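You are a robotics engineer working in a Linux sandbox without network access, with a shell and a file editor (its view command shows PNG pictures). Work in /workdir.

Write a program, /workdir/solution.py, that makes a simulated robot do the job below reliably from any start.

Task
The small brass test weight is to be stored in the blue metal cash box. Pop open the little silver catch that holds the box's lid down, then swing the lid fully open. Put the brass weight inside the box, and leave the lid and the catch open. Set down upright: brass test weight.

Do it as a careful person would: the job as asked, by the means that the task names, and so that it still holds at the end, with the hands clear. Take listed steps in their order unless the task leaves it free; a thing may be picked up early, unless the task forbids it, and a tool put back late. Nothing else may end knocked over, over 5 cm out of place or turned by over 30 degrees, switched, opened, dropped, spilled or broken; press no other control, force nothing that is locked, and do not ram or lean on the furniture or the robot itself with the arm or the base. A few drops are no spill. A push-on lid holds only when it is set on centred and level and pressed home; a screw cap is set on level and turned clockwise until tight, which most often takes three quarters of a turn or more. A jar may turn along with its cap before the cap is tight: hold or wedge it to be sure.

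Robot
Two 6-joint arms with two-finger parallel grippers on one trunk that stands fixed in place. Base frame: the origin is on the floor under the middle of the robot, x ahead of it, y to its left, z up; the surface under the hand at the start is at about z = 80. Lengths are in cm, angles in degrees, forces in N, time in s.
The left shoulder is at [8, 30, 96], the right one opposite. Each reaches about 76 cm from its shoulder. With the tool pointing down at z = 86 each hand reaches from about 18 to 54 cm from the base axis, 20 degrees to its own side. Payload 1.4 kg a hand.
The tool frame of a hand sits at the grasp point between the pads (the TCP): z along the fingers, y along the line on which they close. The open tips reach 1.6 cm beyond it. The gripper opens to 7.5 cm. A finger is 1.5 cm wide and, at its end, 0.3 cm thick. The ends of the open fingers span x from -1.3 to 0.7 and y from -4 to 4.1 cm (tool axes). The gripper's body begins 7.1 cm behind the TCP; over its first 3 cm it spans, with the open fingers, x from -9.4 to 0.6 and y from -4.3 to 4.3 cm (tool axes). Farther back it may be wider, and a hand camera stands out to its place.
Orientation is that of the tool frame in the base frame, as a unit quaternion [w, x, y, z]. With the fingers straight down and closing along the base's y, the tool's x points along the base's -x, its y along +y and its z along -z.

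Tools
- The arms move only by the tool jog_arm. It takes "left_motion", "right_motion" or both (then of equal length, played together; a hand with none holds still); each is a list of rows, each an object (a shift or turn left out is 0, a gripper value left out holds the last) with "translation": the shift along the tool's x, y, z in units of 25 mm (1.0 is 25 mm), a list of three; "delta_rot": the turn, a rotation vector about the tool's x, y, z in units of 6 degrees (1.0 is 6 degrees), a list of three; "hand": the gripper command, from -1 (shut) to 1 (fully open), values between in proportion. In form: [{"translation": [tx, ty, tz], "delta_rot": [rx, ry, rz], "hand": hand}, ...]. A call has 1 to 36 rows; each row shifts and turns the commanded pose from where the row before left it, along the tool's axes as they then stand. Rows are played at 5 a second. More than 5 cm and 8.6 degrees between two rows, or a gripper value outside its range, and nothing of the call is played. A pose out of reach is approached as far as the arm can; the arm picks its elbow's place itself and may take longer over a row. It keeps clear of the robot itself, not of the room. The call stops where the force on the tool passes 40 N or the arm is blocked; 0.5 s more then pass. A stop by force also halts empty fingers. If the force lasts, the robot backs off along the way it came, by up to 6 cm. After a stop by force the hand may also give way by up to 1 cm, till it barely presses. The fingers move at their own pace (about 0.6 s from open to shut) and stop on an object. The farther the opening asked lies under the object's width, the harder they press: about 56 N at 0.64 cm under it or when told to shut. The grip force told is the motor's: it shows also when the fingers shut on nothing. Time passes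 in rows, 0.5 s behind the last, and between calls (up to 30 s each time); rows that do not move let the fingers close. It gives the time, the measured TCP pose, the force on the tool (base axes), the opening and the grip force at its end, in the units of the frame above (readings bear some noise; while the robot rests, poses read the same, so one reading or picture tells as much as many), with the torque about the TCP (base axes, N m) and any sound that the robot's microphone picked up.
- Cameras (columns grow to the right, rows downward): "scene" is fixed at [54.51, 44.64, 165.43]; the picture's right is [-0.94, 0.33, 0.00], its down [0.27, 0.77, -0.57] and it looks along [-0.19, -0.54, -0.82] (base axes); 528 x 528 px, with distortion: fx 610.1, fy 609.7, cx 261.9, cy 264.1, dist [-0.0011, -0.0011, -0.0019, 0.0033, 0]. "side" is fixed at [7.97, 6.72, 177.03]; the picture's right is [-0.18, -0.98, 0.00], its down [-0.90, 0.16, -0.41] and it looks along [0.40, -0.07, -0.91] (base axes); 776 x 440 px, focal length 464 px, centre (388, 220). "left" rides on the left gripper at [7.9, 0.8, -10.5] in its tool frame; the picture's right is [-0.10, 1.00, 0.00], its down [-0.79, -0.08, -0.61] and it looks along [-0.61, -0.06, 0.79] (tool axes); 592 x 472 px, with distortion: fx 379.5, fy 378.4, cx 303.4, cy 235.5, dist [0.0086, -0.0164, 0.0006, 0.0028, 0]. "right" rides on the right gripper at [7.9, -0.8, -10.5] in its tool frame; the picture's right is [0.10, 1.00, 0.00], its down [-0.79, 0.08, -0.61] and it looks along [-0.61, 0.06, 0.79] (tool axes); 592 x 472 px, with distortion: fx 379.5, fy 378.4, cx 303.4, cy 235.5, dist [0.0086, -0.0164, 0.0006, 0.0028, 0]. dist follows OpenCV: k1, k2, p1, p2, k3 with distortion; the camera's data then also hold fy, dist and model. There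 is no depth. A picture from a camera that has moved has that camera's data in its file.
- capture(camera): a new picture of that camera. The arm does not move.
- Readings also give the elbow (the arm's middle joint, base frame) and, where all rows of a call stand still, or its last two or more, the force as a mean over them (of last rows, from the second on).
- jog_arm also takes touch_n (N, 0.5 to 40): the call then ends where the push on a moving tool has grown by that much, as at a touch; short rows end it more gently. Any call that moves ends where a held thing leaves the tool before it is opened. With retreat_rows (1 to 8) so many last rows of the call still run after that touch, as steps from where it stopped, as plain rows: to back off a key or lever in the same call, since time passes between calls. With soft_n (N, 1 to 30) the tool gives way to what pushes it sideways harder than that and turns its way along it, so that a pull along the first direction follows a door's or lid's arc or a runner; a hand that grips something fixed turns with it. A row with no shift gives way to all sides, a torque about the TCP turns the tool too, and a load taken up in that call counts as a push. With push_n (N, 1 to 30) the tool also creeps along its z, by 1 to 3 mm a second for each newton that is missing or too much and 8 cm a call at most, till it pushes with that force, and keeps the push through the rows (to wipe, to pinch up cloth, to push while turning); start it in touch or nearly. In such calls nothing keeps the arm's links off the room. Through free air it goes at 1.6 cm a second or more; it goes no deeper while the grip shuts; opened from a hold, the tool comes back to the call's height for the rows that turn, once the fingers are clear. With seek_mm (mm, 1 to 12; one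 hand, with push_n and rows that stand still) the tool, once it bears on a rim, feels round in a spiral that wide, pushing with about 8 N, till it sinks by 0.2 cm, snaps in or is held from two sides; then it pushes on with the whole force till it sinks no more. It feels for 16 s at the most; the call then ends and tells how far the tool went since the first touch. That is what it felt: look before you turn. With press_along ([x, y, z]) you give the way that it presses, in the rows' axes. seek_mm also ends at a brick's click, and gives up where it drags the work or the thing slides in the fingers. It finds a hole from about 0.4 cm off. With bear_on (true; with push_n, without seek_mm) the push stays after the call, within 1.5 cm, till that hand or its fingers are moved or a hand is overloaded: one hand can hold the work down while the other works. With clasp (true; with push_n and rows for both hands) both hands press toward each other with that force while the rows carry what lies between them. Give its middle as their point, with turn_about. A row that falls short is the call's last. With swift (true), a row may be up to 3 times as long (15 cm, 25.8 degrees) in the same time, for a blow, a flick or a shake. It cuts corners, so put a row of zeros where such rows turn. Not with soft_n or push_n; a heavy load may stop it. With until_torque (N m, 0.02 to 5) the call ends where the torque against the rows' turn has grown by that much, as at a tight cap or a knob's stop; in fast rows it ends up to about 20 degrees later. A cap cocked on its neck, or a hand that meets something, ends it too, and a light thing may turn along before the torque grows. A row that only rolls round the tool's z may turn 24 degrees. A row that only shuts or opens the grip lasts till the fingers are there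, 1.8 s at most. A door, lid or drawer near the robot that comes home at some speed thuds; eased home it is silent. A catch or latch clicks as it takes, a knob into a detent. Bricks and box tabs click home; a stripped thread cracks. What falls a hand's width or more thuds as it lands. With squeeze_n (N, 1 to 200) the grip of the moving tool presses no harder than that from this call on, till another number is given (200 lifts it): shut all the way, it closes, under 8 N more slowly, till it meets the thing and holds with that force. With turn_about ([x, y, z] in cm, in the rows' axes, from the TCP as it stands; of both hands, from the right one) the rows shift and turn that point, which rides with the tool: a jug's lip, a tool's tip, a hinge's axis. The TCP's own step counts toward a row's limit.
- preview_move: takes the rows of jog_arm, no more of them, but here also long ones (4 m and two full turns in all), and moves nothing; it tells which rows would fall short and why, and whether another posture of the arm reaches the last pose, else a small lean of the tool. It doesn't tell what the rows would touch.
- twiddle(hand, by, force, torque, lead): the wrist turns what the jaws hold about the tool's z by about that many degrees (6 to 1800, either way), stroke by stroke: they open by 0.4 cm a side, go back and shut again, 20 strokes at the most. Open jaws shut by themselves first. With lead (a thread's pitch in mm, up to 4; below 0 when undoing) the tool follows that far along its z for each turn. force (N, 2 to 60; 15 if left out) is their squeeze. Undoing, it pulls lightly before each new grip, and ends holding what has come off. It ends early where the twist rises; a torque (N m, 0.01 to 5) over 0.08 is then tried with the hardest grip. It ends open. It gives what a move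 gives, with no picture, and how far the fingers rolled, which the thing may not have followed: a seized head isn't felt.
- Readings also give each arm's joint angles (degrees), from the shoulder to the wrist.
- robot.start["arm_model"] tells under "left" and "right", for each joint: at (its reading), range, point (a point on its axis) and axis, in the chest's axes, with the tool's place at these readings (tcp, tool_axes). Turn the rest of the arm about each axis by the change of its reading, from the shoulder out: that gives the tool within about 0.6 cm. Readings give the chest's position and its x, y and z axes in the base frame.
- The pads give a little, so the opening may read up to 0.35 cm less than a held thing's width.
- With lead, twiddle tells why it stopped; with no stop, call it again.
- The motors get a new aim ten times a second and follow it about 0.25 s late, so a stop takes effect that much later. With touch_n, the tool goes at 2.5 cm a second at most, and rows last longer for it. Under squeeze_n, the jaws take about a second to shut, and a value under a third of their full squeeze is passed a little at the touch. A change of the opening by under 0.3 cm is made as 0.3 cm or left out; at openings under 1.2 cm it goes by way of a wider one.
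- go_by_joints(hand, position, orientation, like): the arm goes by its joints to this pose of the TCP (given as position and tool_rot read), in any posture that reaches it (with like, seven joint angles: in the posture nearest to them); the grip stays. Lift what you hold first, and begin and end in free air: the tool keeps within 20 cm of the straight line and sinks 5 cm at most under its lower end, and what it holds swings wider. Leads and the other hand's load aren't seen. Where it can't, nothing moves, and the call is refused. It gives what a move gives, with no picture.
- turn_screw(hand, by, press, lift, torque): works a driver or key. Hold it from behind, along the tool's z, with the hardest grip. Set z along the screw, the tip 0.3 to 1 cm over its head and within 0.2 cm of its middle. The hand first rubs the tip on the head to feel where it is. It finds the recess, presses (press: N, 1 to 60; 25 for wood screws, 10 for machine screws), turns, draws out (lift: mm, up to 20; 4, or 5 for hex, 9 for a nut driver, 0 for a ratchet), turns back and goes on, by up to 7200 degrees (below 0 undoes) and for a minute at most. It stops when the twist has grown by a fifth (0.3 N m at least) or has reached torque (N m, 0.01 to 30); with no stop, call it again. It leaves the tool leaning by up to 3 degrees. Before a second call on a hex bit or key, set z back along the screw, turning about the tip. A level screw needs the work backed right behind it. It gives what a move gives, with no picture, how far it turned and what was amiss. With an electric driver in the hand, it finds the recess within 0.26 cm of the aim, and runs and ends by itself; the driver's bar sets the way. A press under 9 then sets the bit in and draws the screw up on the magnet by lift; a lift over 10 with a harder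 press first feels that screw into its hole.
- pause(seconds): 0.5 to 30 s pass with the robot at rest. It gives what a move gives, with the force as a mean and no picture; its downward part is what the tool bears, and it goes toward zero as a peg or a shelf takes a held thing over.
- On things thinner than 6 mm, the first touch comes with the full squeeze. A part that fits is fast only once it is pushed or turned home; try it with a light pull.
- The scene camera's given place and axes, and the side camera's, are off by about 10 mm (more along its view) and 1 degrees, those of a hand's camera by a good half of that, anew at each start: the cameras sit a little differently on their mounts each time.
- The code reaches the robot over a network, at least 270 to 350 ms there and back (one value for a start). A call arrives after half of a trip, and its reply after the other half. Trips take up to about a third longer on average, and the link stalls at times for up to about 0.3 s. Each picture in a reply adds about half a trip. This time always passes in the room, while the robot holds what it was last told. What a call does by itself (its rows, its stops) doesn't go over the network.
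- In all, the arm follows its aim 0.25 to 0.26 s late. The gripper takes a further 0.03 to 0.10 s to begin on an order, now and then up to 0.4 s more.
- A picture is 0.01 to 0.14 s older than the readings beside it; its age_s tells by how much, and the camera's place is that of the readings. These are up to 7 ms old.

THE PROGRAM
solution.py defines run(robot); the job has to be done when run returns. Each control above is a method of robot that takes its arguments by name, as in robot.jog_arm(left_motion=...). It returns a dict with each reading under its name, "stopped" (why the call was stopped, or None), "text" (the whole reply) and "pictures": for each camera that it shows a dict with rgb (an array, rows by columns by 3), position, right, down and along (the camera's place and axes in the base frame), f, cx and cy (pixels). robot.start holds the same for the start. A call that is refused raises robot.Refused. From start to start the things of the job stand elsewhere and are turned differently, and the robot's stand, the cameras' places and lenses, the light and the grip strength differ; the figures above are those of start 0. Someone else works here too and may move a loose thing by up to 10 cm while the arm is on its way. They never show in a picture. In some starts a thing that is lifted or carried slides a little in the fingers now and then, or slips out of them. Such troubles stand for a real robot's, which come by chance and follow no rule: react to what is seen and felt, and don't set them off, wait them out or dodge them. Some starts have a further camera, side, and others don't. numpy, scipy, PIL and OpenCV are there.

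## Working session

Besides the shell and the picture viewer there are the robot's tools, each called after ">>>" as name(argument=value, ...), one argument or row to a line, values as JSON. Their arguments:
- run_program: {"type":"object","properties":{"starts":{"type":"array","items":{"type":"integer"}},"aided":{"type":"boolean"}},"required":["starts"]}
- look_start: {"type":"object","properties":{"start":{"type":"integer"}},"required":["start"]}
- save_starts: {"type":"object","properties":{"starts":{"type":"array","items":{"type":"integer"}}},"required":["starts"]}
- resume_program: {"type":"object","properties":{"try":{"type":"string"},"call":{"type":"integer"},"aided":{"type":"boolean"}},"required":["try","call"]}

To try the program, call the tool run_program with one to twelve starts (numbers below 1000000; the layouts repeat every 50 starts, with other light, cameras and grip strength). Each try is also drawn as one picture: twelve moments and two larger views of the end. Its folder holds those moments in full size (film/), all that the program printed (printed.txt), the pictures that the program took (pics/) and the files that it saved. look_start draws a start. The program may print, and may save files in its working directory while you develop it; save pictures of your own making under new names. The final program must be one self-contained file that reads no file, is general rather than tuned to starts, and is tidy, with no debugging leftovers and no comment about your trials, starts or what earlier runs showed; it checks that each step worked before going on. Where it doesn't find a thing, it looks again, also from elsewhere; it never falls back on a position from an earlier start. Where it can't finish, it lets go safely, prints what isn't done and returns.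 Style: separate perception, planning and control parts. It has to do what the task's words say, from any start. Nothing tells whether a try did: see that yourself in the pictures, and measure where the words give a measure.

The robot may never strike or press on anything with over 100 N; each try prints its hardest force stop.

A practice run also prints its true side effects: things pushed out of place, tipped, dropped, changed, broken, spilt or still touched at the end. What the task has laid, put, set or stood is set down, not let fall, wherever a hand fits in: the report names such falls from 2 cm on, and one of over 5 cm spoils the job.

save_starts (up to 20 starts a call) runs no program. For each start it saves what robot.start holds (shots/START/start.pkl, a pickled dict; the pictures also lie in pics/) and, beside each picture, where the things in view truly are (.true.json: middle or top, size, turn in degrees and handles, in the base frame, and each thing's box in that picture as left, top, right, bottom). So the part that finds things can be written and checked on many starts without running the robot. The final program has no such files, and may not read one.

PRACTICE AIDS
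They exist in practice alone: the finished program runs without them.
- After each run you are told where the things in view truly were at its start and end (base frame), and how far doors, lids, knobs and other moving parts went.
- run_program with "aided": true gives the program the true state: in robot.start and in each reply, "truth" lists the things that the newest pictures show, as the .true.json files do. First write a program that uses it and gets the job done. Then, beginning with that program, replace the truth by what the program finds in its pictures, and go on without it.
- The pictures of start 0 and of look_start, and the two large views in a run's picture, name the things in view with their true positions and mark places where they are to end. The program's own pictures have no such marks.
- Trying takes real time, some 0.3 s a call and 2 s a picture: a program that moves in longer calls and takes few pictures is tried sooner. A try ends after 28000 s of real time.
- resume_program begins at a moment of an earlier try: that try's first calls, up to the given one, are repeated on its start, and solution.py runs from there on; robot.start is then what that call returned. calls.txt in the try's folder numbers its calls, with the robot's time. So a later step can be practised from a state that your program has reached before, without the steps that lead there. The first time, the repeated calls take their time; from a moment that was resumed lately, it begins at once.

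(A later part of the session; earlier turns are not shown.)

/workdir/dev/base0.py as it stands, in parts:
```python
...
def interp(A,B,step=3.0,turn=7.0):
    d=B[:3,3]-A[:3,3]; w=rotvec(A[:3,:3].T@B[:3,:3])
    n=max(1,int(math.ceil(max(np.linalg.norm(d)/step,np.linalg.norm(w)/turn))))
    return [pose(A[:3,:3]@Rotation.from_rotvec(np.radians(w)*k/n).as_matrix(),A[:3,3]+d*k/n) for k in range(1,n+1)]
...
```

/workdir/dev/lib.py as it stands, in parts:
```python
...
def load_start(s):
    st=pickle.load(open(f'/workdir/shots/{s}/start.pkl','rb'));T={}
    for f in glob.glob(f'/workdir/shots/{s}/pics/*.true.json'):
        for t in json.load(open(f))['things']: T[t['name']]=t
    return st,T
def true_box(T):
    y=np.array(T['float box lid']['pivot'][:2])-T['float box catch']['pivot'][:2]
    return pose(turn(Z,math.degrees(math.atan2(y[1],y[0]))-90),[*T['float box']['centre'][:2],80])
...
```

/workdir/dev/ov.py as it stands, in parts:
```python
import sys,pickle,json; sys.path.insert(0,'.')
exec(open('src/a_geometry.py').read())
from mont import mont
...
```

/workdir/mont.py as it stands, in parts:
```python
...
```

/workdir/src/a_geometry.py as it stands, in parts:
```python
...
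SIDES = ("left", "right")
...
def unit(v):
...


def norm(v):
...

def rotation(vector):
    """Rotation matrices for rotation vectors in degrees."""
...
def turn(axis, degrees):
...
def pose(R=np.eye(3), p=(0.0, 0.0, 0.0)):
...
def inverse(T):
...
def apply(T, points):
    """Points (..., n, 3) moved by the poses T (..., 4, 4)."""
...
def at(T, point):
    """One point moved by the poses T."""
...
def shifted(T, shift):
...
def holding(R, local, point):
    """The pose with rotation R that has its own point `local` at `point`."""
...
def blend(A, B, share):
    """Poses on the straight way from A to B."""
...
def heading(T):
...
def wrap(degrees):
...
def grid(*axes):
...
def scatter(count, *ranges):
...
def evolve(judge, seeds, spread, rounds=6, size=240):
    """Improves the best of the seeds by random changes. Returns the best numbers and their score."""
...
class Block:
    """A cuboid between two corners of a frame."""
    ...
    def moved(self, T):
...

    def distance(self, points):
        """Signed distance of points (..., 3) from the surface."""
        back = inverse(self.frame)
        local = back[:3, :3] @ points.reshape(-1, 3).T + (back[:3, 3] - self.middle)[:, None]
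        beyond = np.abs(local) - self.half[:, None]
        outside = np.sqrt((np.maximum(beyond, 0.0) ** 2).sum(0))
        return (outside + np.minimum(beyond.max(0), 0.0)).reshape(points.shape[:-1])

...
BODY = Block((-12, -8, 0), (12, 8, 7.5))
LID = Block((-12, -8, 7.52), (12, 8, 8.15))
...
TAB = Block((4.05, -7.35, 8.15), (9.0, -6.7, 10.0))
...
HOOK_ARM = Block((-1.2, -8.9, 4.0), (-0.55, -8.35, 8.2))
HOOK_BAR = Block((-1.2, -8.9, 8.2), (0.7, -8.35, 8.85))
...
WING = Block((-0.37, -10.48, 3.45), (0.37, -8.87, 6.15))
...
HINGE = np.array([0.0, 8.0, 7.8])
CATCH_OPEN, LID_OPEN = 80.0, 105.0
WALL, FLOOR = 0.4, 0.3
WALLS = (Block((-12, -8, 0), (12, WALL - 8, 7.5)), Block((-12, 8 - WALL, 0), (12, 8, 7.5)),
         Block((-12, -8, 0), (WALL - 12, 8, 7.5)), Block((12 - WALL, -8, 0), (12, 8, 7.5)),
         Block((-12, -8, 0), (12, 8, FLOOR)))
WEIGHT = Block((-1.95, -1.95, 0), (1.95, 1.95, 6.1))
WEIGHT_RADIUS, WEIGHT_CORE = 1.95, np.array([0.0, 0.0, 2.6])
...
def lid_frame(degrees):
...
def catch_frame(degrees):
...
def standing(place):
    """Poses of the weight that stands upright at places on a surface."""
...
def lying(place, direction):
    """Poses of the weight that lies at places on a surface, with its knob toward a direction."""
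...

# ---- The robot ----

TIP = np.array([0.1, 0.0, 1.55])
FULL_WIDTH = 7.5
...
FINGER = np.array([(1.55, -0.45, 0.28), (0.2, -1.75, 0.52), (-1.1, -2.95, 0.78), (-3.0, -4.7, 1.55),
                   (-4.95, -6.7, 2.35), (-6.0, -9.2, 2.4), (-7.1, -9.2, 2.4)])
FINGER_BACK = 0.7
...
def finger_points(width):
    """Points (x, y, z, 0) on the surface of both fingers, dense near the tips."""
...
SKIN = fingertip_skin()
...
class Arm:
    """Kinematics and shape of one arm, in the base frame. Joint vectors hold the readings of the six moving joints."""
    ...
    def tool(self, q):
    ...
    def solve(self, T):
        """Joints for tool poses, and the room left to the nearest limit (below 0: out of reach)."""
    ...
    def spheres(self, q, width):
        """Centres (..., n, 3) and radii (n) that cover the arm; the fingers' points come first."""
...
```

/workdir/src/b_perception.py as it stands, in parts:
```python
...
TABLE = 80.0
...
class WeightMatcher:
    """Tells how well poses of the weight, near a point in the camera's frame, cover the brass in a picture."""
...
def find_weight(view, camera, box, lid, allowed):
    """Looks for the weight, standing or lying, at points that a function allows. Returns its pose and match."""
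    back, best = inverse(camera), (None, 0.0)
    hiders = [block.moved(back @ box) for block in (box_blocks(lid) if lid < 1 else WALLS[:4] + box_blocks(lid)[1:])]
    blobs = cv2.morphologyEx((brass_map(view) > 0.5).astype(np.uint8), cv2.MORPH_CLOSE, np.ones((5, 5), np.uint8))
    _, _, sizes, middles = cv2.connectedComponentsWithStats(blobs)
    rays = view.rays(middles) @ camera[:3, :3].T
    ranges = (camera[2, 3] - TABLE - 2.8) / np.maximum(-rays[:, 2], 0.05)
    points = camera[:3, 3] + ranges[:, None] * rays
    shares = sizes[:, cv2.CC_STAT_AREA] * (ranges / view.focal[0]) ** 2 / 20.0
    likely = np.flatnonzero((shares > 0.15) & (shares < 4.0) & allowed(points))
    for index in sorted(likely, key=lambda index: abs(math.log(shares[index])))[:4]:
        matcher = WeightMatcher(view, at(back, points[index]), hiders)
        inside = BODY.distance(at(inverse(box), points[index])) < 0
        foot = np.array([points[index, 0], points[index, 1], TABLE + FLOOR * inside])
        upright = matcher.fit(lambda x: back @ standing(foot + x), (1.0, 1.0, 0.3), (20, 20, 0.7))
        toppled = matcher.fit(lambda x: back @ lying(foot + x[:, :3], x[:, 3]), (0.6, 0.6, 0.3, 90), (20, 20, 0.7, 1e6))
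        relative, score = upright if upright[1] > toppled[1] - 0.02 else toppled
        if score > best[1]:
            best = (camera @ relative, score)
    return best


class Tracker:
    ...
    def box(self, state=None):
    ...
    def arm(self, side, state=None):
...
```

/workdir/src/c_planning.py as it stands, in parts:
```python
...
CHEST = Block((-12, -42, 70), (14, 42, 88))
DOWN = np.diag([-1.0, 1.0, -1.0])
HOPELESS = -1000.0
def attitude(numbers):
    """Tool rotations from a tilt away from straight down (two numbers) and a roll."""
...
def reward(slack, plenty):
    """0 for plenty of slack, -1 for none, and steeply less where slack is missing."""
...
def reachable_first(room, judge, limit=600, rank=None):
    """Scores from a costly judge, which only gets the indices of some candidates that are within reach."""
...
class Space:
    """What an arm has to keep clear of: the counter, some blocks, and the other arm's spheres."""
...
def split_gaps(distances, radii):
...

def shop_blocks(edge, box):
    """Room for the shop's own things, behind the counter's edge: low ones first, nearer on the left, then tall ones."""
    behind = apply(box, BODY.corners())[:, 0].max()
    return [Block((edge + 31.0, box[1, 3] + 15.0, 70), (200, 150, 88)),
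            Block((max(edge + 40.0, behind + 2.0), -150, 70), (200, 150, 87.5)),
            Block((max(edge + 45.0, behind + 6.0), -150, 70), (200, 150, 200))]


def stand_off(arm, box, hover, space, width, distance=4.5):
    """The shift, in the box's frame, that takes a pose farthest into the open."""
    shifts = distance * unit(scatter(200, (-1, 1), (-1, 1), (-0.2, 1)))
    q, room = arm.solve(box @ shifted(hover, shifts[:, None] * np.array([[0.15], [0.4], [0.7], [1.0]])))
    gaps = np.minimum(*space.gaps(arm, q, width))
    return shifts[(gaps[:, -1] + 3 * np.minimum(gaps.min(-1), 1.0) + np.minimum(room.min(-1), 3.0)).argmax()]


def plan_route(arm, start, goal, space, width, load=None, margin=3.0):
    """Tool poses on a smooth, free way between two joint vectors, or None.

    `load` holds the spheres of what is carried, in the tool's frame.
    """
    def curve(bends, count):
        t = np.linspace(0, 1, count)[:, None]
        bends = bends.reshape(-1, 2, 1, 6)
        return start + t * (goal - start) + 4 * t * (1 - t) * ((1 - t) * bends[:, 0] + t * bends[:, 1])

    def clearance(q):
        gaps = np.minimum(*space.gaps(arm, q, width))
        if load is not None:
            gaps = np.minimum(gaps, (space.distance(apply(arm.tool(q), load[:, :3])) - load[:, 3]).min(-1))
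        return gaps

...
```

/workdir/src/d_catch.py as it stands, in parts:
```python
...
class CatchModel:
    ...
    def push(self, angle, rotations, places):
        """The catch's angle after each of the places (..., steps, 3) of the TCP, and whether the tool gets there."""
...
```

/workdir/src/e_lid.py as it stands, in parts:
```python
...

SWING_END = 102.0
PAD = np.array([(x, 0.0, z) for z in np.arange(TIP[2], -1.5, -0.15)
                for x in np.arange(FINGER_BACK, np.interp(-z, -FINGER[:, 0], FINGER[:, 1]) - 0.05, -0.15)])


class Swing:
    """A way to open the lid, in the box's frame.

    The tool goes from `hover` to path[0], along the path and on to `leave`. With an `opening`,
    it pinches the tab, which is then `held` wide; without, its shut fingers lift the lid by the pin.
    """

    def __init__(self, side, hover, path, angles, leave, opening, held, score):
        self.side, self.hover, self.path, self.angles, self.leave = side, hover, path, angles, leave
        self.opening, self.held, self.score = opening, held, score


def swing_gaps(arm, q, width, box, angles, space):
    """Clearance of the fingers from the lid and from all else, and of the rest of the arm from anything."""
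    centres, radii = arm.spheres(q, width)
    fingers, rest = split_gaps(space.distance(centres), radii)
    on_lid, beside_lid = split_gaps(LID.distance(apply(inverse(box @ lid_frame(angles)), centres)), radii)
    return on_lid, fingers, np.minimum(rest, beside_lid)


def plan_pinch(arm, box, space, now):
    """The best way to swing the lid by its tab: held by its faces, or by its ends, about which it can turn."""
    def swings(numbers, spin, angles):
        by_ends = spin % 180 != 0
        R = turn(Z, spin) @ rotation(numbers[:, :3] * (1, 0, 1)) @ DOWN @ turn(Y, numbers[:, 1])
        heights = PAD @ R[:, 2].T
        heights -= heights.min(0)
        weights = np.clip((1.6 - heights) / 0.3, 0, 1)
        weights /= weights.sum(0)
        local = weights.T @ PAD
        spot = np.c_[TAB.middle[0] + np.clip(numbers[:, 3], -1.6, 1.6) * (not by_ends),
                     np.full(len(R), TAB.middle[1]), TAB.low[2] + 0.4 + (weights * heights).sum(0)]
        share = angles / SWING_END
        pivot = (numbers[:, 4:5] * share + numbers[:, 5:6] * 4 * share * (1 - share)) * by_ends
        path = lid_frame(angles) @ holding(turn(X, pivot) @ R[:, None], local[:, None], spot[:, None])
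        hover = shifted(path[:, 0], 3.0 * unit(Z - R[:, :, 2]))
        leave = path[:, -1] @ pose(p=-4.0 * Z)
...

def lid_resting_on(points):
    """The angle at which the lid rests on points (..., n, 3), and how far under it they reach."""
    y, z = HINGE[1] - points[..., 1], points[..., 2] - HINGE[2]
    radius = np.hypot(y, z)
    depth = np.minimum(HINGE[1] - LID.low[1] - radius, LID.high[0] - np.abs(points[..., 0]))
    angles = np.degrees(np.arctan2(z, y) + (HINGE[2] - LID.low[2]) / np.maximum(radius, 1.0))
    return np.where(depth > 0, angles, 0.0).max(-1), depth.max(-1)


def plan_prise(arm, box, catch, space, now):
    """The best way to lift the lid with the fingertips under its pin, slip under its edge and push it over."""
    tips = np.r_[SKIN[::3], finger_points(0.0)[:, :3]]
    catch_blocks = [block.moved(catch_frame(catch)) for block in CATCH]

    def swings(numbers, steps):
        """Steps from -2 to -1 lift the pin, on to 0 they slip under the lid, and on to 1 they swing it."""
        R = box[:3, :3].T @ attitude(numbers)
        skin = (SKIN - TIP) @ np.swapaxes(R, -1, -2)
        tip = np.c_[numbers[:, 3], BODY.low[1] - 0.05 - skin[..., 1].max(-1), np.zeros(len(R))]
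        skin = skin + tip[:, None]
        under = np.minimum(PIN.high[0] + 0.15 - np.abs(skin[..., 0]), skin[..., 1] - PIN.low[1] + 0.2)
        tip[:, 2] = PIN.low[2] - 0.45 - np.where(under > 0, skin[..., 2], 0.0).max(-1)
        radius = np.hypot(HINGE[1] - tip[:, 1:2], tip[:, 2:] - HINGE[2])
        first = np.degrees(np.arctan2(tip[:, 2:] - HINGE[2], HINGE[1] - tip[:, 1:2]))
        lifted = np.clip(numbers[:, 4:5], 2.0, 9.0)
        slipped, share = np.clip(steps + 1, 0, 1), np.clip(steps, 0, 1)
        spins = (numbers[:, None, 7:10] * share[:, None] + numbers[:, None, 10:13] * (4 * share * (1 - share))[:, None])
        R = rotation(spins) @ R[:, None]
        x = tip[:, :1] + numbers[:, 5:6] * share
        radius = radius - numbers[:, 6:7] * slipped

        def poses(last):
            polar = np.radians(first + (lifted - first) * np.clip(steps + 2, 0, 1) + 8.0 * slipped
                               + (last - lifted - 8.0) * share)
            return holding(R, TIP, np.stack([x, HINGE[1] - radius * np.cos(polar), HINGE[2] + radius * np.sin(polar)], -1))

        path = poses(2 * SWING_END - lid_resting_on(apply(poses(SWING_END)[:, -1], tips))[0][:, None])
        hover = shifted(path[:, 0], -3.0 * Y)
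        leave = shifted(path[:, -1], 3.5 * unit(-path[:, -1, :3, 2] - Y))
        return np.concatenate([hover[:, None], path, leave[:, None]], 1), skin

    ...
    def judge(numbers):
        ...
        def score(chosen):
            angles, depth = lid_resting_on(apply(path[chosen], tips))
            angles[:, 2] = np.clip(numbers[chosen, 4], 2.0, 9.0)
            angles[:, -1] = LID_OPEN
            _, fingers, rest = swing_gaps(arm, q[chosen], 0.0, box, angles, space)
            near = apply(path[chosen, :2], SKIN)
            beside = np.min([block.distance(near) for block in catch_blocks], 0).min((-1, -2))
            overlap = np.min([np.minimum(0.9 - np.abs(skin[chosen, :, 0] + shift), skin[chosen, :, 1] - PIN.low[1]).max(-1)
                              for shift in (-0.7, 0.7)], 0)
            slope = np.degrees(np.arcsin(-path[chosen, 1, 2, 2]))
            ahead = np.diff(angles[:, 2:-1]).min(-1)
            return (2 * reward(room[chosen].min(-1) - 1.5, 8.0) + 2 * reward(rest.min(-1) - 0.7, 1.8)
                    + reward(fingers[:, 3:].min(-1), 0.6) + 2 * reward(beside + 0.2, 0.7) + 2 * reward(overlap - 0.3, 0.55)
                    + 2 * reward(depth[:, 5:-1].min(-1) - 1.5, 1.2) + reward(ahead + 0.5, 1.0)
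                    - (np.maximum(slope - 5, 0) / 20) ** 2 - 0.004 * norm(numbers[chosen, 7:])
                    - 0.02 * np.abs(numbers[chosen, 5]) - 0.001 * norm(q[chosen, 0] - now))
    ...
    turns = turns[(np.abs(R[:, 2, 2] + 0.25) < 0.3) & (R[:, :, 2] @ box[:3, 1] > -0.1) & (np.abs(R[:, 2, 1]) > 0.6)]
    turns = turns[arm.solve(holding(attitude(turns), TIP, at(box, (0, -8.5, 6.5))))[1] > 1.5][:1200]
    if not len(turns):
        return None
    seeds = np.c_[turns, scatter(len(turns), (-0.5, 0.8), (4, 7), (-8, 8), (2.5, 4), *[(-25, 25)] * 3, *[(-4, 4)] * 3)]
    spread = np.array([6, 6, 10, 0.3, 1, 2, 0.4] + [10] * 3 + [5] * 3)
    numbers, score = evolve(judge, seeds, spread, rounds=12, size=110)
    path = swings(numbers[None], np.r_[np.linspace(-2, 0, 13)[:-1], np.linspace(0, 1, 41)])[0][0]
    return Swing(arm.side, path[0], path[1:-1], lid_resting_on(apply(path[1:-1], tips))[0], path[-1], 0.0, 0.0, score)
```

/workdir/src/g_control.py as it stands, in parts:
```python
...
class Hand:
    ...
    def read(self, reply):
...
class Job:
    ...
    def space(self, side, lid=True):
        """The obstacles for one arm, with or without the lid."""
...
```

```bash
cd /workdir && python3 - <<'EOF'
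p='src/a_geometry.py'; s=open(p).read()
s=s.replace('''         Block((-12, -8, 0), (WALL - 12, 8, 7.5)), Block((12 - WALL, -8, 0), (12, 8, 7.5)),
         Block((-12, -8, 0), (12, 8, FLOOR)))
''','''         Block((-12, -8, 0), (WALL - 12, 8, 7.5)), Block((12 - WALL, -8, 0), (12, 8, 7.5)))
''')
open(p,'w').write(s)
p='src/b_perception.py'; s=open(p).read()
s=s.replace("WALLS[:4] + box_blocks","WALLS + box_blocks")
open(p,'w').write(s)

p='src/c_planning.py'; s=open(p).read()
s=s.replace('''    def distance(self, points):
        gaps = points[..., 2] - TABLE
        for block in self.blocks + (CHEST,):
            gaps = np.minimum(gaps, block.distance(points))
''','''    def distance(self, points, counter=True):
        gaps = points[..., 2] - TABLE if counter else np.inf
        for block in self.blocks + (CHEST,):
            gaps = np.minimum(gaps, block.distance(points))
''')
s=s.replace('''def stand_off(arm, box, hover, space, width, distance=4.5):
    """The shift, in the box's frame, that takes a pose farthest into the open."""
    shifts = distance * unit(scatter(200, (-1, 1), (-1, 1), (-0.2, 1)))
    q, room = arm.solve(box @ shifted(hover, shifts[:, None] * np.array([[0.15], [0.4], [0.7], [1.0]])))
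    gaps = np.minimum(*space.gaps(arm, q, width))
    return shifts[(gaps[:, -1] + 3 * np.minimum(gaps.min(-1), 1.0) + np.minimum(room.min(-1), 3.0)).argmax()]
''','''def stand_off(arm, T, space, width, distance=4.5):
    """The pose that is farthest in the open of those at a distance from T."""
    shifts = distance * unit(scatter(200, (-1, 1), (-1, 1), (-0.2, 1)))
    poses = shifted(T, shifts[:, None] * np.array([[0.15], [0.4], [0.7], [1.0]]))
    q, room = arm.solve(poses)
    gaps = np.minimum(*space.gaps(arm, q, width))
    return poses[(gaps[:, -1] + 3 * np.minimum(gaps.min(-1), 1.0) + np.minimum(room.min(-1), 3.0)).argmax(), -1]
''')
s=s.replace('''    `load` holds the spheres of what is carried, in the tool's frame.''','''    `load` holds points on what is carried, in the tool's frame.''')
s=s.replace('''(space.distance(apply(arm.tool(q), load[:, :3])) - load[:, 3]).min(-1))''','''space.distance(apply(arm.tool(q), load)).min(-1))''')
s=s.replace('''def shop_blocks(''','''def box_obstacles(lid, catch):
    """The box's parts, with its thin walls made thicker toward the outside."""
    walls = tuple(Block(wall.low - 1.2 * (wall.high < 0) * (1, 1, 0), wall.high + 1.2 * (wall.low > 0) * (1, 1, 0))
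                  for wall in WALLS)
    parts = [block.moved(catch_frame(catch)) for block in (HOOK_ARM, HOOK_BAR, WING)]
    if lid is not None:
        parts += [block.moved(lid_frame(lid)) for block in (LID, TAB)]
    return tuple(parts) + (walls if lid is not None and lid > 60 else (BODY,))


def shop_blocks(''')
open(p,'w').write(s)

p='src/e_lid.py'; s=open(p).read()
a=s.index('SWING_END'); b=s.index('def lid_resting_on')
s=s[:a]+'''PAD = np.array([(x, 0.0, z) for z in np.arange(TIP[2], -1.5, -0.15)
                for x in np.arange(FINGER_BACK, np.interp(-z, -FINGER[:, 0], FINGER[:, 1]) - 0.05, -0.15)])
PUSHERS = np.r_[SKIN[::3], finger_points(0.0)[:, :3]]


class Swing:
    """A way to move the lid, in the box's frame.

    The tool goes from `hover` to the start of the first leg, along the legs and on to `leave`. With an
    `opening`, it pinches the tab, which is then `held` wide; without, its shut fingers push.
    """

    def __init__(self, side, score, hover, legs, leave, opening=0.0, held=0.0):
        self.side, self.score, self.hover, self.legs, self.leave = side, score, hover, legs, leave
        self.opening, self.held = opening, held


def swing_gaps(arm, q, width, lids, space):
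    """Clearance of the fingers from the lid at its poses and from all else, and of the rest of the arm from anything."""
    centres, radii = arm.spheres(q, width)
    fingers, rest = split_gaps(space.distance(centres), radii)
    on_lid, beside_lid = split_gaps(LID.distance(apply(inverse(lids), centres)), radii)
    return on_lid, fingers, np.minimum(rest, beside_lid)


def plan_pinch(arm, box, motion, space, now):
    """The best way to move the lid by its tab: held by its faces, or by its ends, about which it can turn.

    `motion` gives the lid's poses in the box's frame for shares of the way.
    """
    def swings(numbers, spin, shares):
        by_ends = spin % 180 != 0
        R = turn(Z, spin) @ rotation(numbers[:, :3] * (1, 0, 1)) @ DOWN @ turn(Y, numbers[:, 1])
        heights = PAD @ R[:, 2].T
        heights -= heights.min(0)
        weights = np.clip((1.6 - heights) / 0.3, 0, 1)
        weights /= weights.sum(0)
        local = weights.T @ PAD
        spot = np.c_[TAB.middle[0] + np.clip(numbers[:, 3], -1.6, 1.6) * (not by_ends),
                     np.full(len(R), TAB.middle[1]), TAB.low[2] + 0.4 + (weights * heights).sum(0)]
        pivot = (numbers[:, 4:5] * shares + numbers[:, 5:6] * 4 * shares * (1 - shares)) * by_ends
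        path = motion(shares) @ holding(turn(X, pivot) @ R[:, None], local[:, None], spot[:, None])
        hover = motion(0.0) @ shifted(holding(R, local, spot), 3.0 * unit(Z - R[:, :, 2]))
        leave = shifted(path[:, -1], 3.5 * unit(0.5 * motion(1.0)[:3, 2] - path[:, -1, :3, 2]))
        return np.concatenate([hover[:, None], path, leave[:, None]], 1), pivot

    def judge_of(spin, held):
        shares = np.linspace(0, 1, 9)
        lids = box @ motion(np.r_[0, shares, 1])

        def judge(numbers):
            path, pivot = swings(numbers, spin, shares)
            q, room = arm.solve(box @ path)

            def score(chosen):
                on_lid, fingers, rest = swing_gaps(arm, q[chosen], held, lids, space)
                askew = norm(numbers[chosen][:, [0, 2]])
                return (2 * reward(room[chosen].min(-1) - 1.5, 8.0) + 2 * reward(rest.min(-1) - 0.7, 1.8)
                        + reward(np.minimum(on_lid, fingers).min(-1) + 0.05, 0.3) - (askew / 9) ** 2
                        - 0.008 * np.abs(np.diff(pivot[chosen])).sum(-1) - 0.001 * norm(q[chosen, 0] - now))
            return reachable_first(room.min(-1) - 1.5, score, 250)
        return judge

    best = None
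    for spin, held, opening in ((0, 0.8, 3.4), (180, 0.8, 3.4), (90, 5.0, FULL_WIDTH), (270, 5.0, FULL_WIDTH)):
        seeds = scatter(1500, (-5, 5), (-70, 70), (-5, 5), (-1.6, 1.6), (-10, 110), (-20, 20))
        numbers, score = evolve(judge_of(spin, held), seeds, np.array([3, 8, 3, 0.8, 12, 8]), size=70)
        if best is None or score > best.score:
            path = swings(numbers[None], spin, np.linspace(0, 1, 52))[0][0]
            best = Swing(arm.side, score, path[0], [path[1:-1]], path[-1], opening, held)
    return best


def swinging(lid):
    """The lid's motion from an angle to its stop."""
    return lambda shares: lid_frame(lid + (LID_OPEN - 0.5 - lid) * np.asarray(shares))


def sliding(move):
    """The shut lid's motion while the box slides to a pose in its present frame."""
    return lambda shares: blend(np.eye(4), move, shares)


'''+s[b:]
s=s.replace('''def plan_prise(''','''def about_hinge(R, x, radius, polar):
    """Tool poses with the fingertips at a radius and an angle about the hinge."""
    polar = np.radians(polar)
    x, y, z = np.broadcast_arrays(x, HINGE[1] - radius * np.cos(polar), HINGE[2] + radius * np.sin(polar))
    return holding(R, TIP, np.stack([x, y, z], -1))


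def plan_prise(''')
s=s.replace('''    tips = np.r_[SKIN[::3], finger_points(0.0)[:, :3]]
''','')
s=s.replace('''            polar = np.radians(first + (lifted - first) * np.clip(steps + 2, 0, 1) + 8.0 * slipped
                               + (last - lifted - 8.0) * share)
            return holding(R, TIP, np.stack([x, HINGE[1] - radius * np.cos(polar), HINGE[2] + radius * np.sin(polar)], -1))

        path = poses(2 * SWING_END - lid_resting_on(apply(poses(SWING_END)[:, -1], tips))[0][:, None])
''','''            return about_hinge(R, x, radius, first + (lifted - first) * np.clip(steps + 2, 0, 1) + 8.0 * slipped
                               + (last - lifted - 8.0) * share)

        path = poses(2 * LID_OPEN + 1.5 - lid_resting_on(apply(poses(LID_OPEN)[:, -1], PUSHERS))[0][:, None])
''')
s=s.replace("lid_resting_on(apply(path[chosen], tips))","lid_resting_on(apply(path[chosen], PUSHERS))")
s=s.replace("swing_gaps(arm, q[chosen], 0.0, box, angles, space)","swing_gaps(arm, q[chosen], 0.0, box @ lid_frame(angles), space)")
s=s.replace("np.clip(numbers[:, 4:5], 2.0, 9.0)","np.clip(numbers[:, 4:5], 4.0, 9.0)").replace("np.clip(numbers[chosen, 4], 2.0, 9.0)","np.clip(numbers[chosen, 4], 4.0, 9.0)")
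s=s.replace('''    return Swing(arm.side, path[0], path[1:-1], lid_resting_on(apply(path[1:-1], tips))[0], path[-1], 0.0, 0.0, score)
''','''    return Swing(arm.side, score, path[0], [path[1:8], path[7:14], path[13:-1]], path[-1])


def plan_shove(arm, box, lid, space, now):
    """The best way to push a partly open lid on to its stop with the shut fingers."""
    def swings(numbers, shares):
        R = rotation(numbers[:, None, 5:8] * shares[:, None]) @ (box[:3, :3].T @ attitude(numbers))[:, None]
        x, radius = numbers[:, 3:4], numbers[:, 4:5]
        wanted = polar = lid - 7.0 + (LID_OPEN + 8.5 - lid) * shares
        for _ in range(2):
            polar = polar + wanted - lid_resting_on(apply(about_hinge(R, x, radius, polar), PUSHERS))[0]
        path = about_hinge(R, x, radius, polar)
        hover, leave = (shifted(path[:, end], -2.0 * path[:, end, :3, 2] - 1.5 * lid_frame(angle)[:3, 2])
                        for end, angle in ((0, lid), (-1, LID_OPEN)))
        return np.concatenate([hover[:, None], path, leave[:, None]], 1)

    def judge(numbers):
        path = swings(numbers, np.linspace(0, 1, 4))
        q, room = arm.solve(box @ path)

        def score(chosen):
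            angles, depth = lid_resting_on(apply(path[chosen], PUSHERS))
            angles[:, :2], angles[:, -1] = lid, LID_OPEN
            on_lid, fingers, rest = swing_gaps(arm, q[chosen], 0.0, box @ lid_frame(angles), space)
            return (2 * reward(room[chosen].min(-1) - 1.5, 8.0) + 2 * reward(rest.min(-1) - 0.7, 1.8)
                    + reward(np.minimum(fingers.min(-1), on_lid[:, 0]) - 0.3, 1.2)
                    + 2 * reward(depth[:, 1:-1].min(-1) - 1.0, 1.2) - 0.03 * np.abs(numbers[chosen, 3])
                    - 0.08 * np.abs(numbers[chosen, 4] - 13.0) - 0.004 * norm(numbers[chosen, 5:])
                    - 0.001 * norm(q[chosen, 0] - now))
        return reachable_first(room.min(-1) - 1.5, score, 400)

    seeds = scatter(3000, (-90, 90), (-100, 40), (-180, 180), (-9, 9), (11, 14.5), *[(-10, 10)] * 3)
    numbers, score = evolve(judge, seeds, np.array([10, 10, 20, 2.5, 0.7, 8, 8, 8]), rounds=7, size=110)
    path = swings(numbers[None], np.linspace(0, 1, 25))[0]
    return Swing(arm.side, score, path[0], [path[1:-1]], path[-1])
''')
open(p,'w').write(s)

open('src/f_weight.py','w').write('''

# ---- The weight ----

PITCHES = np.arange(-132.0, 133.0, 6.0)
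# Poses of the tool in the weight's frame, with the middle of the pads on its body.
GRASPS = holding(DOWN @ turn(Y, PITCHES), (-0.45, 0.0, 0.15), WEIGHT_CORE)
WEIGHT_HULL = np.r_[WeightMatcher.PARTS[0][:36:2], WeightMatcher.PARTS[2][-18::6]]
CLEAR_OF_REST = 2.5
TRANSFER_COST = 2.5


class Hold:
    """How a hand meets the resting weight: `path` leads from the grasp straight up and then into the open."""

    def __init__(self, side, pitch, rest, path, score):
        self.side, self.pitch, self.rest, self.path, self.score = side, pitch, rest, path, score


def hold_paths(arm, tools, slant, lean, rise, shares):
    """Paths that lift the tools, then go back along them by `slant` and lean them outward."""
    shares = np.asarray(shares)
    heights = np.r_[0.0, CLEAR_OF_REST + (rise - CLEAR_OF_REST) * shares]
    shares = np.r_[0.0, shares][:, None]
    back = -tools[:, :3, 2] * (1, 1, 0) * slant[:, None] * (rise - CLEAR_OF_REST)
    axes = unit(np.cross(tools[:, :3, 3] - arm.base, Z)) * lean[:, None]
    return pose(rotation(axes[:, None] * shares) @ tools[:, None, :3, :3],
                tools[:, None, :3, 3] + heights[:, None] * Z + back[:, None] * shares)


def plan_holds(arm, space, rests, in_box, grasps=GRASPS, effort=400):
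    """For each of the grasps, the best hold at any of the weight's poses at rest, or None."""
    random = np.random.default_rng(3)
    count = 25 * effort
    rest, pitch = random.integers(len(rests), size=count), random.integers(len(grasps), size=count)
    upright = rests[rest, 2, 2] > 0.5
    spin = np.where(upright, random.uniform(0, 360, count), 180.0 * random.integers(2, size=count))
    tools = rests[rest] @ pose(turn(Z, spin)) @ grasps[pitch]
    usable = np.flatnonzero((tools[:, 2, 2] < -0.4) & (arm.solve(tools)[1] > 2))
    rest, pitch, tools = rest[usable], pitch[usable], tools[usable]
    if in_box:
        rise, (slant, lean) = 10.2, (random.uniform(-0.4, 1, (2, len(tools))).clip(0) * [[0.9], [22.0]])
    else:
        rise, slant, lean = 7.0, np.full(len(tools), 1.5), np.zeros(len(tools))
    holds = [None] * len(grasps)
    if not len(tools):
        return holds
    paths = hold_paths(arm, tools, slant, lean, rise, (0.0, 0.5, 1.0) if in_box else (0.0, 1.0))
    q, room = arm.solve(paths)

    def score(chosen):
        fingers, others = space.gaps(arm, q[chosen], FULL_WIDTH)
        carried = apply(paths[chosen] @ inverse(grasps[pitch[chosen]])[:, None], WEIGHT_HULL)
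        return (2 * reward(room[chosen].min(-1) - 2, 8.0) + 2 * reward(others.min(-1) - 0.8, 2.2)
                + 2 * reward(fingers.min(-1) - 0.2, 1.1) + 2 * reward(space.distance(carried, False).min((-1, -2)) - 0.6, 1.6)
                - 0.6 * (1 + tools[chosen, 2, 2]) - 0.01 * lean[chosen] - 0.2 * slant[chosen] * in_box)

    scores = reachable_first(room.min(-1) - 2, score, effort)
    for index in np.argsort(scores):
        if scores[index] > -20:
            holds[pitch[index]] = Hold(arm.side, pitch[index], rests[rest[index]], paths[index], scores[index])
    return holds


def spots_in_box(box, near=None):
    """Poses of the weight all over the box's floor, or near a point of it."""
    spots = grid(np.arange(-9.0, 9.1, 0.5), np.arange(-5.0, 5.1, 0.5), (FLOOR,))
    if near is not None:
        spots = spots[np.argsort(norm(spots - near))[:40]]
    return box @ standing(spots)


def spots_on_counter(box, edge, space):
    """Free places on the counter on both sides of the box, well behind its edge."""
    spots = grid(edge + np.array([6.0, 12.0, 19.0]), box[1, 3] + np.arange(-22.0, 42.0, 4.5), (TABLE,))
    free = np.minimum(space.distance(spots + 3.0 * Z, False), BODY.moved(box).distance(spots + 3.0 * Z))
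    return spots[(free > 5.5) & (spots[:, 1] > -36.0)]


def plan_transfer(arms, spaces, weight, box, edge):
    """The first pair of holds, to pick the weight up and to put it down, on its best way into the box; or None.

    Where no hand can do it in one go, the weight is set down on the counter and grasped anew.
    """
    def table(rests, in_box, effort):
        return [hold for side in SIDES for hold in plan_holds(arms[side], spaces[side], rests, in_box, effort=effort)]

    def scores(holds):
        return np.array([HOPELESS if hold is None else hold.score for hold in holds])

    picks = table(weight[None], is_in_box(weight, box), 700)
    puts = table(spots_in_box(box), True, 3000)
    worth = scores(puts)
    if (scores(picks) + worth).max() < -TRANSFER_COST - 1.0:
        spots = spots_on_counter(box, edge, spaces[SIDES[0]])
        rests = list(standing(spots))
        if weight[2, 2] < 0.5:
            rests += [lying(spot, direction) for spot in spots[spots[:, 0] > edge + 10][::3] for direction in range(0, 360, 45)]
        relays = [table(rest[None], False, 130) for rest in rests]
        for _ in range(3):
            for relay in relays:
                onward = scores(relay) + (scores(relay) + worth).max() - TRANSFER_COST
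                puts = [hold if new > old else put for hold, put, new, old in zip(relay, puts, onward, worth)]
                worth = np.maximum(worth, onward)
    best = (scores(picks) + worth).argmax()
    return (picks[best], puts[best]) if picks[best] and puts[best] else None
''')
p='src/a_geometry.py'; s=open(p).read()
s=s.replace('''# ---- The robot ----
''','''def is_in_box(weight, box):
    return BODY.distance(at(inverse(box) @ weight, WEIGHT_CORE)) < 0


# ---- The robot ----
''')
open(p,'w').write(s)
EOF
cat > dev/t_tr.py <<'EOF'
from lib import *
EDGE=dict(enumerate([34,29,29,34,39,49,39,39,29,34,34,34,44,34,34,34,39,39,34,34,29,34,39,29,49,34,34,29,29,34,34,39,34,44,29,29,39,34]))
if __name__=='__main__':
  for s in list(map(int,sys.argv[1:])) or range(38):
    st,T=load_start(s);B=true_box(T);w=T['brass test weight']['centre'];W=standing((w[0],w[1],80))
    sp=Space([b.moved(B) for b in box_obstacles(105.,78.)]+shop_blocks(EDGE[s],B));arms={h:Arm(st,h) for h in SIDES}
    out=f'{s:2d} {B[:2,3].round()} {wrap(heading(B)-90):4.0f}';t=time.time()
    for k in range(4):
        r=plan_transfer(arms,{h:sp for h in SIDES},W,B,EDGE[s])
        if r is None: out+=' NONE';break
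        a,b=r;W=b.rest;ins=is_in_box(W,B)
        out+=f' | {a.side[0]} p{PITCHES[a.pitch]:.0f} {a.score:.1f} {b.score:.1f} -> '+(f'box{(inverse(B)@W)[:2,3]}' if ins else f'{W[:2,3].round()}')
        if ins: break
    print(out,f'{time.time()-t:.1f}s',flush=True)
EOF
(timeout 560 python3 dev/t_tr.py $(seq 0 18) > v/o1.txt 2>&1 & timeout 560 python3 dev/t_tr.py $(seq 19 37) > v/o2.txt 2>&1; wait); cat v/o1.txt v/o2.txt
```

```text
 0 [45. -3.] -179 | l p-18 -0.3 -0.1 -> box[-2.5 -1.5] 3.3s
 1 [54. -3.] -118 | l p-18 -0.3 -0.2 -> box[-6.5  0. ] 3.0s
 2 [ 42. -10.]  162 | l p-18 -0.3 -0.2 -> box[ 1.  -1.5] 3.1s
 3 [46. -4.] -174 | l p-18 -0.3 -0.1 -> box[-2.  -1.5] 2.9s
 4 [63.  2.]  -79 | l p-36 -0.5 -1.0 -> box[-4.  -0.5] 1.9s
 5 [61. -4.]   72 | l p-42 -0.6 -2.4 -> box[3.  0.5] 2.5s
 6 [62.  0.] -138 | l p-36 -0.5 -1.0 -> box[-4.  -0.5] 2.8s
 7 [ 52. -17.] -127 | r p-36 -0.5 -0.9 -> box[ 1. -0.] 2.7s
 8 [ 55. -20.]  -34 | r p-6 -0.1 -0.2 -> box[-3.5  0.5] 3.2s
 9 [ 54. -13.]    9 | r p-42 -0.6 -1.2 -> box[ 8.  -0.5] 3.2s
10 [ 59. -18.]   -7 | l p0 -0.0 -0.0 -> [40.  9.] | r p-24 -0.4 -0.4 -> box[-6.  -0.5] 6.3s
11 [59. -8.]  113 | l p-42 -0.6 -2.1 -> box[2.5 0.5] 3.2s
12 [55. -7.]   -8 | r p-42 -0.6 -1.5 -> box[ 7.5 -0.5] 3.6s
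13 [45.  4.]  -78 | l p-6 -0.1 -0.1 -> box[-2.  -0.5] 4.3s
14 [54. -8.]  104 | r p-30 -0.6 -0.8 -> box[4.5 0.5] 4.4s
15 [52. -8.] -151 | l p-18 -0.3 -0.3 -> box[-6.5  0. ] 4.3s
16 [ 58. -11.]  -35 | r p-42 -0.6 -1.5 -> box[ 8.  -0.5] 3.2s
17 [ 58. -13.]  147 | r p-36 -0.6 -0.9 -> box[-3.5 -0. ] 2.9s
18 [46.  9.]  102 | l p-12 -0.2 -0.0 -> box[ 3.5 -3. ] 4.3s
19 [58. -9.]   40 | l p-30 -0.5 -1.3 -> box[6.  0.5] 2.9s
20 [46. -2.]  170 | l p-6 -0.1 -0.1 -> box[-0.  -3.5] 2.9s
21 [ 56. -10.]   63 | l p-30 -0.5 -1.1 -> box[6. 0.] 3.0s
22 [ 64. -11.]   66 | r p-42 -0.6 -2.2 -> box[3.  0.5] 1.6s
23 [ 48. -16.]   73 | l p-30 -0.5 -1.0 -> box[4.5 0.5] 3.1s
24 [ 61. -12.]   67 NONE 2.7s
25 [ 58. -16.]  -14 | r p-42 -0.6 -1.3 -> box[ 7.5 -0.5] 2.4s
26 [ 59. -15.]  -84 | r p-36 -0.5 -0.6 -> box[ 6.5 -1. ] 2.3s
27 [ 50. -20.]   28 | r p-36 -0.5 -0.5 -> box[ 6.5 -1. ] 3.4s
28 [43. -9.] -166 | l p-6 -0.1 -0.2 -> box[-7.5  0. ] 4.1s
29 [ 58. -12.]   20 | l p-48 -1.6 -6.7 -> box[ 3.5 -1.5] 4.3s
30 [ 50. -23.]   43 | r p-42 -0.6 -2.2 -> box[3.  0.5] 2.7s
31 [ 53. -11.]  -19 | l p0 -0.0 -0.0 -> [45. 16.] | r p-36 -0.5 -0.6 -> box[ 6.5 -1. ] 8.0s
32 [55. -5.]  -83 | l p-36 -0.5 -1.0 -> box[-4.  -0.5] 4.2s
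33 [57. -7.]    4 | l p36 -0.1 -0.1 -> [50. 16.] | r p-42 -0.8 -3.9 -> box[-3.  -1.5] 9.9s
34 [49. -7.]  -63 | l p-30 -0.5 -1.4 -> box[-4.  -0.5] 4.2s
35 [ 53. -12.]  138 | r p-36 -1.0 -0.9 -> box[1. 0.] 3.8s
36 [62. -1.]  -38 | l p12 -0.0 -0.0 -> [45. 18.] | r p-36 -0.5 -0.8 -> box[-4.  -0.5] 5.8s
37 [49.  5.] -152 | l p-48 -1.6 -2.6 -> box[6. 2.] 4.0s
```

```bash
cd /workdir && cat > dev/t1.py <<'EOF'
from t_tr import *
s=24
st,T=load_start(s);B=true_box(T);w=T['brass test weight']['centre'];W=standing((w[0],w[1],80))
sp=Space([b.moved(B) for b in box_obstacles(105.,78.)]+shop_blocks(EDGE[s],B));arms={h:Arm(st,h) for h in SIDES}
arm=arms['left'];print(arm.limits,arm.base,arm.upper,arm.fore,arm.wrist,arm.reach)
for hgt in (0,1.0,3.0):
  for p in (-42,-48,-54,-60,-66,-72,48,54,60):
    G=shifted(holding(DOWN @ turn(Y, p), (-0.45, 0.0, 0.15), WEIGHT_CORE),hgt*Z)
    tools=W@pose(turn(Z,np.arange(0,360,3.)))@G
    q,room=arm.solve(tools);i=room.argmax()
    print(hgt,p,room.max().round(1),i*3,np.round(sp.gaps(arm,q[i],7.5),1),q[i].round())
EOF
python3 dev/t1.py
```

```text
[[-148.  173.]
 [ -88.  118.]
 [   2.  175.]
 [ -88.   88.]
 [   2.  178.]
 [-118.  118.]] [ 6.   30.01 96.  ] 26.40362255796029 [-5.99 -0.   24.5 ] 7.392067228570909 [ 4.4   0.   16.64]
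0 -42 -40.6 339 [0.1 2.4] [21. 83. 14. 42. 90. -0.]
0 -48 -22.7 339 [0.5 1.2] [21. 84. 14. 34. 90. -0.]
0 -54 -6.2 339 [ 0.8 -0.2] [21. 86. 14. 27. 90. -0.]
0 -60 8.5 339 [ 0.9 -1.6] [21. 76. 37.  7. 90. -0.]
0 -66 21.0 339 [ 1.  -3.2] [21. 72. 50. -8. 90. -0.]
0 -72 30.9 339 [ 1.1 -4.7] [ 21.  71.  58. -21.  90.  -0.]
0 48 -24.9 120 [0.2 1.1] [ 12.  89.  14.  41.  56. 143.]
0 54 -24.1 204 [-0.8 -2.1] [  31.   91.   14.   37.  132. -140.]
0 60 -25.0 207 [-1.7 -3.6] [  32.   93.   14.   32.  138. -140.]
1.0 -42 -41.7 339 [1.  3.3] [21. 82. 14. 43. 90. -0.]
1.0 -48 -23.6 339 [1.4 2.1] [21. 83. 14. 35. 90. -0.]
1.0 -54 -6.9 339 [1.8 0.8] [21. 85. 14. 28. 90. -0.]
1.0 -60 8.1 339 [ 1.9 -0.6] [21. 75. 36.  8. 90. -0.]
1.0 -66 20.9 339 [ 2.  -2.2] [21. 71. 50. -7. 90. -0.]
1.0 -72 31.2 339 [ 2.1 -3.7] [ 21.  70.  59. -20.  90.  -0.]
1.0 48 -24.9 120 [1.1 2.1] [ 12.  88.  14.  42.  56. 143.]
1.0 54 -24.1 204 [-0.4 -1.5] [  31.   90.   14.   38.  132. -140.]
1.0 60 -24.6 207 [-0.8 -2.9] [  32.   92.   14.   33.  138. -140.]
3.0 -42 -44.3 339 [2.8 5. ] [21. 80. 14. 45. 90. -0.]
3.0 -48 -25.9 339 [3.3 3.9] [21. 81. 14. 37. 90. -0.]
3.0 -54 -8.7 339 [3.7 2.8] [21. 82. 14. 30. 90. -0.]
3.0 -60 6.8 339 [3.6 1.4] [21. 74. 35. 11. 90. -0.]
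3.0 -66 20.2 339 [ 3.4 -0.2] [21. 69. 50. -5. 90. -0.]
3.0 -72 31.2 339 [ 3.2 -1.7] [ 21.  67.  59. -18.  90.  -0.]
3.0 48 -24.9 120 [3. 4.] [ 12.  86.  14.  44.  56. 143.]
3.0 54 -24.4 204 [-0.6 -1.4] [  31.   88.   14.   40.  132. -140.]
3.0 60 -24.4 207 [-0.6 -1.5] [  32.   90.   14.   35.  138. -140.]
```

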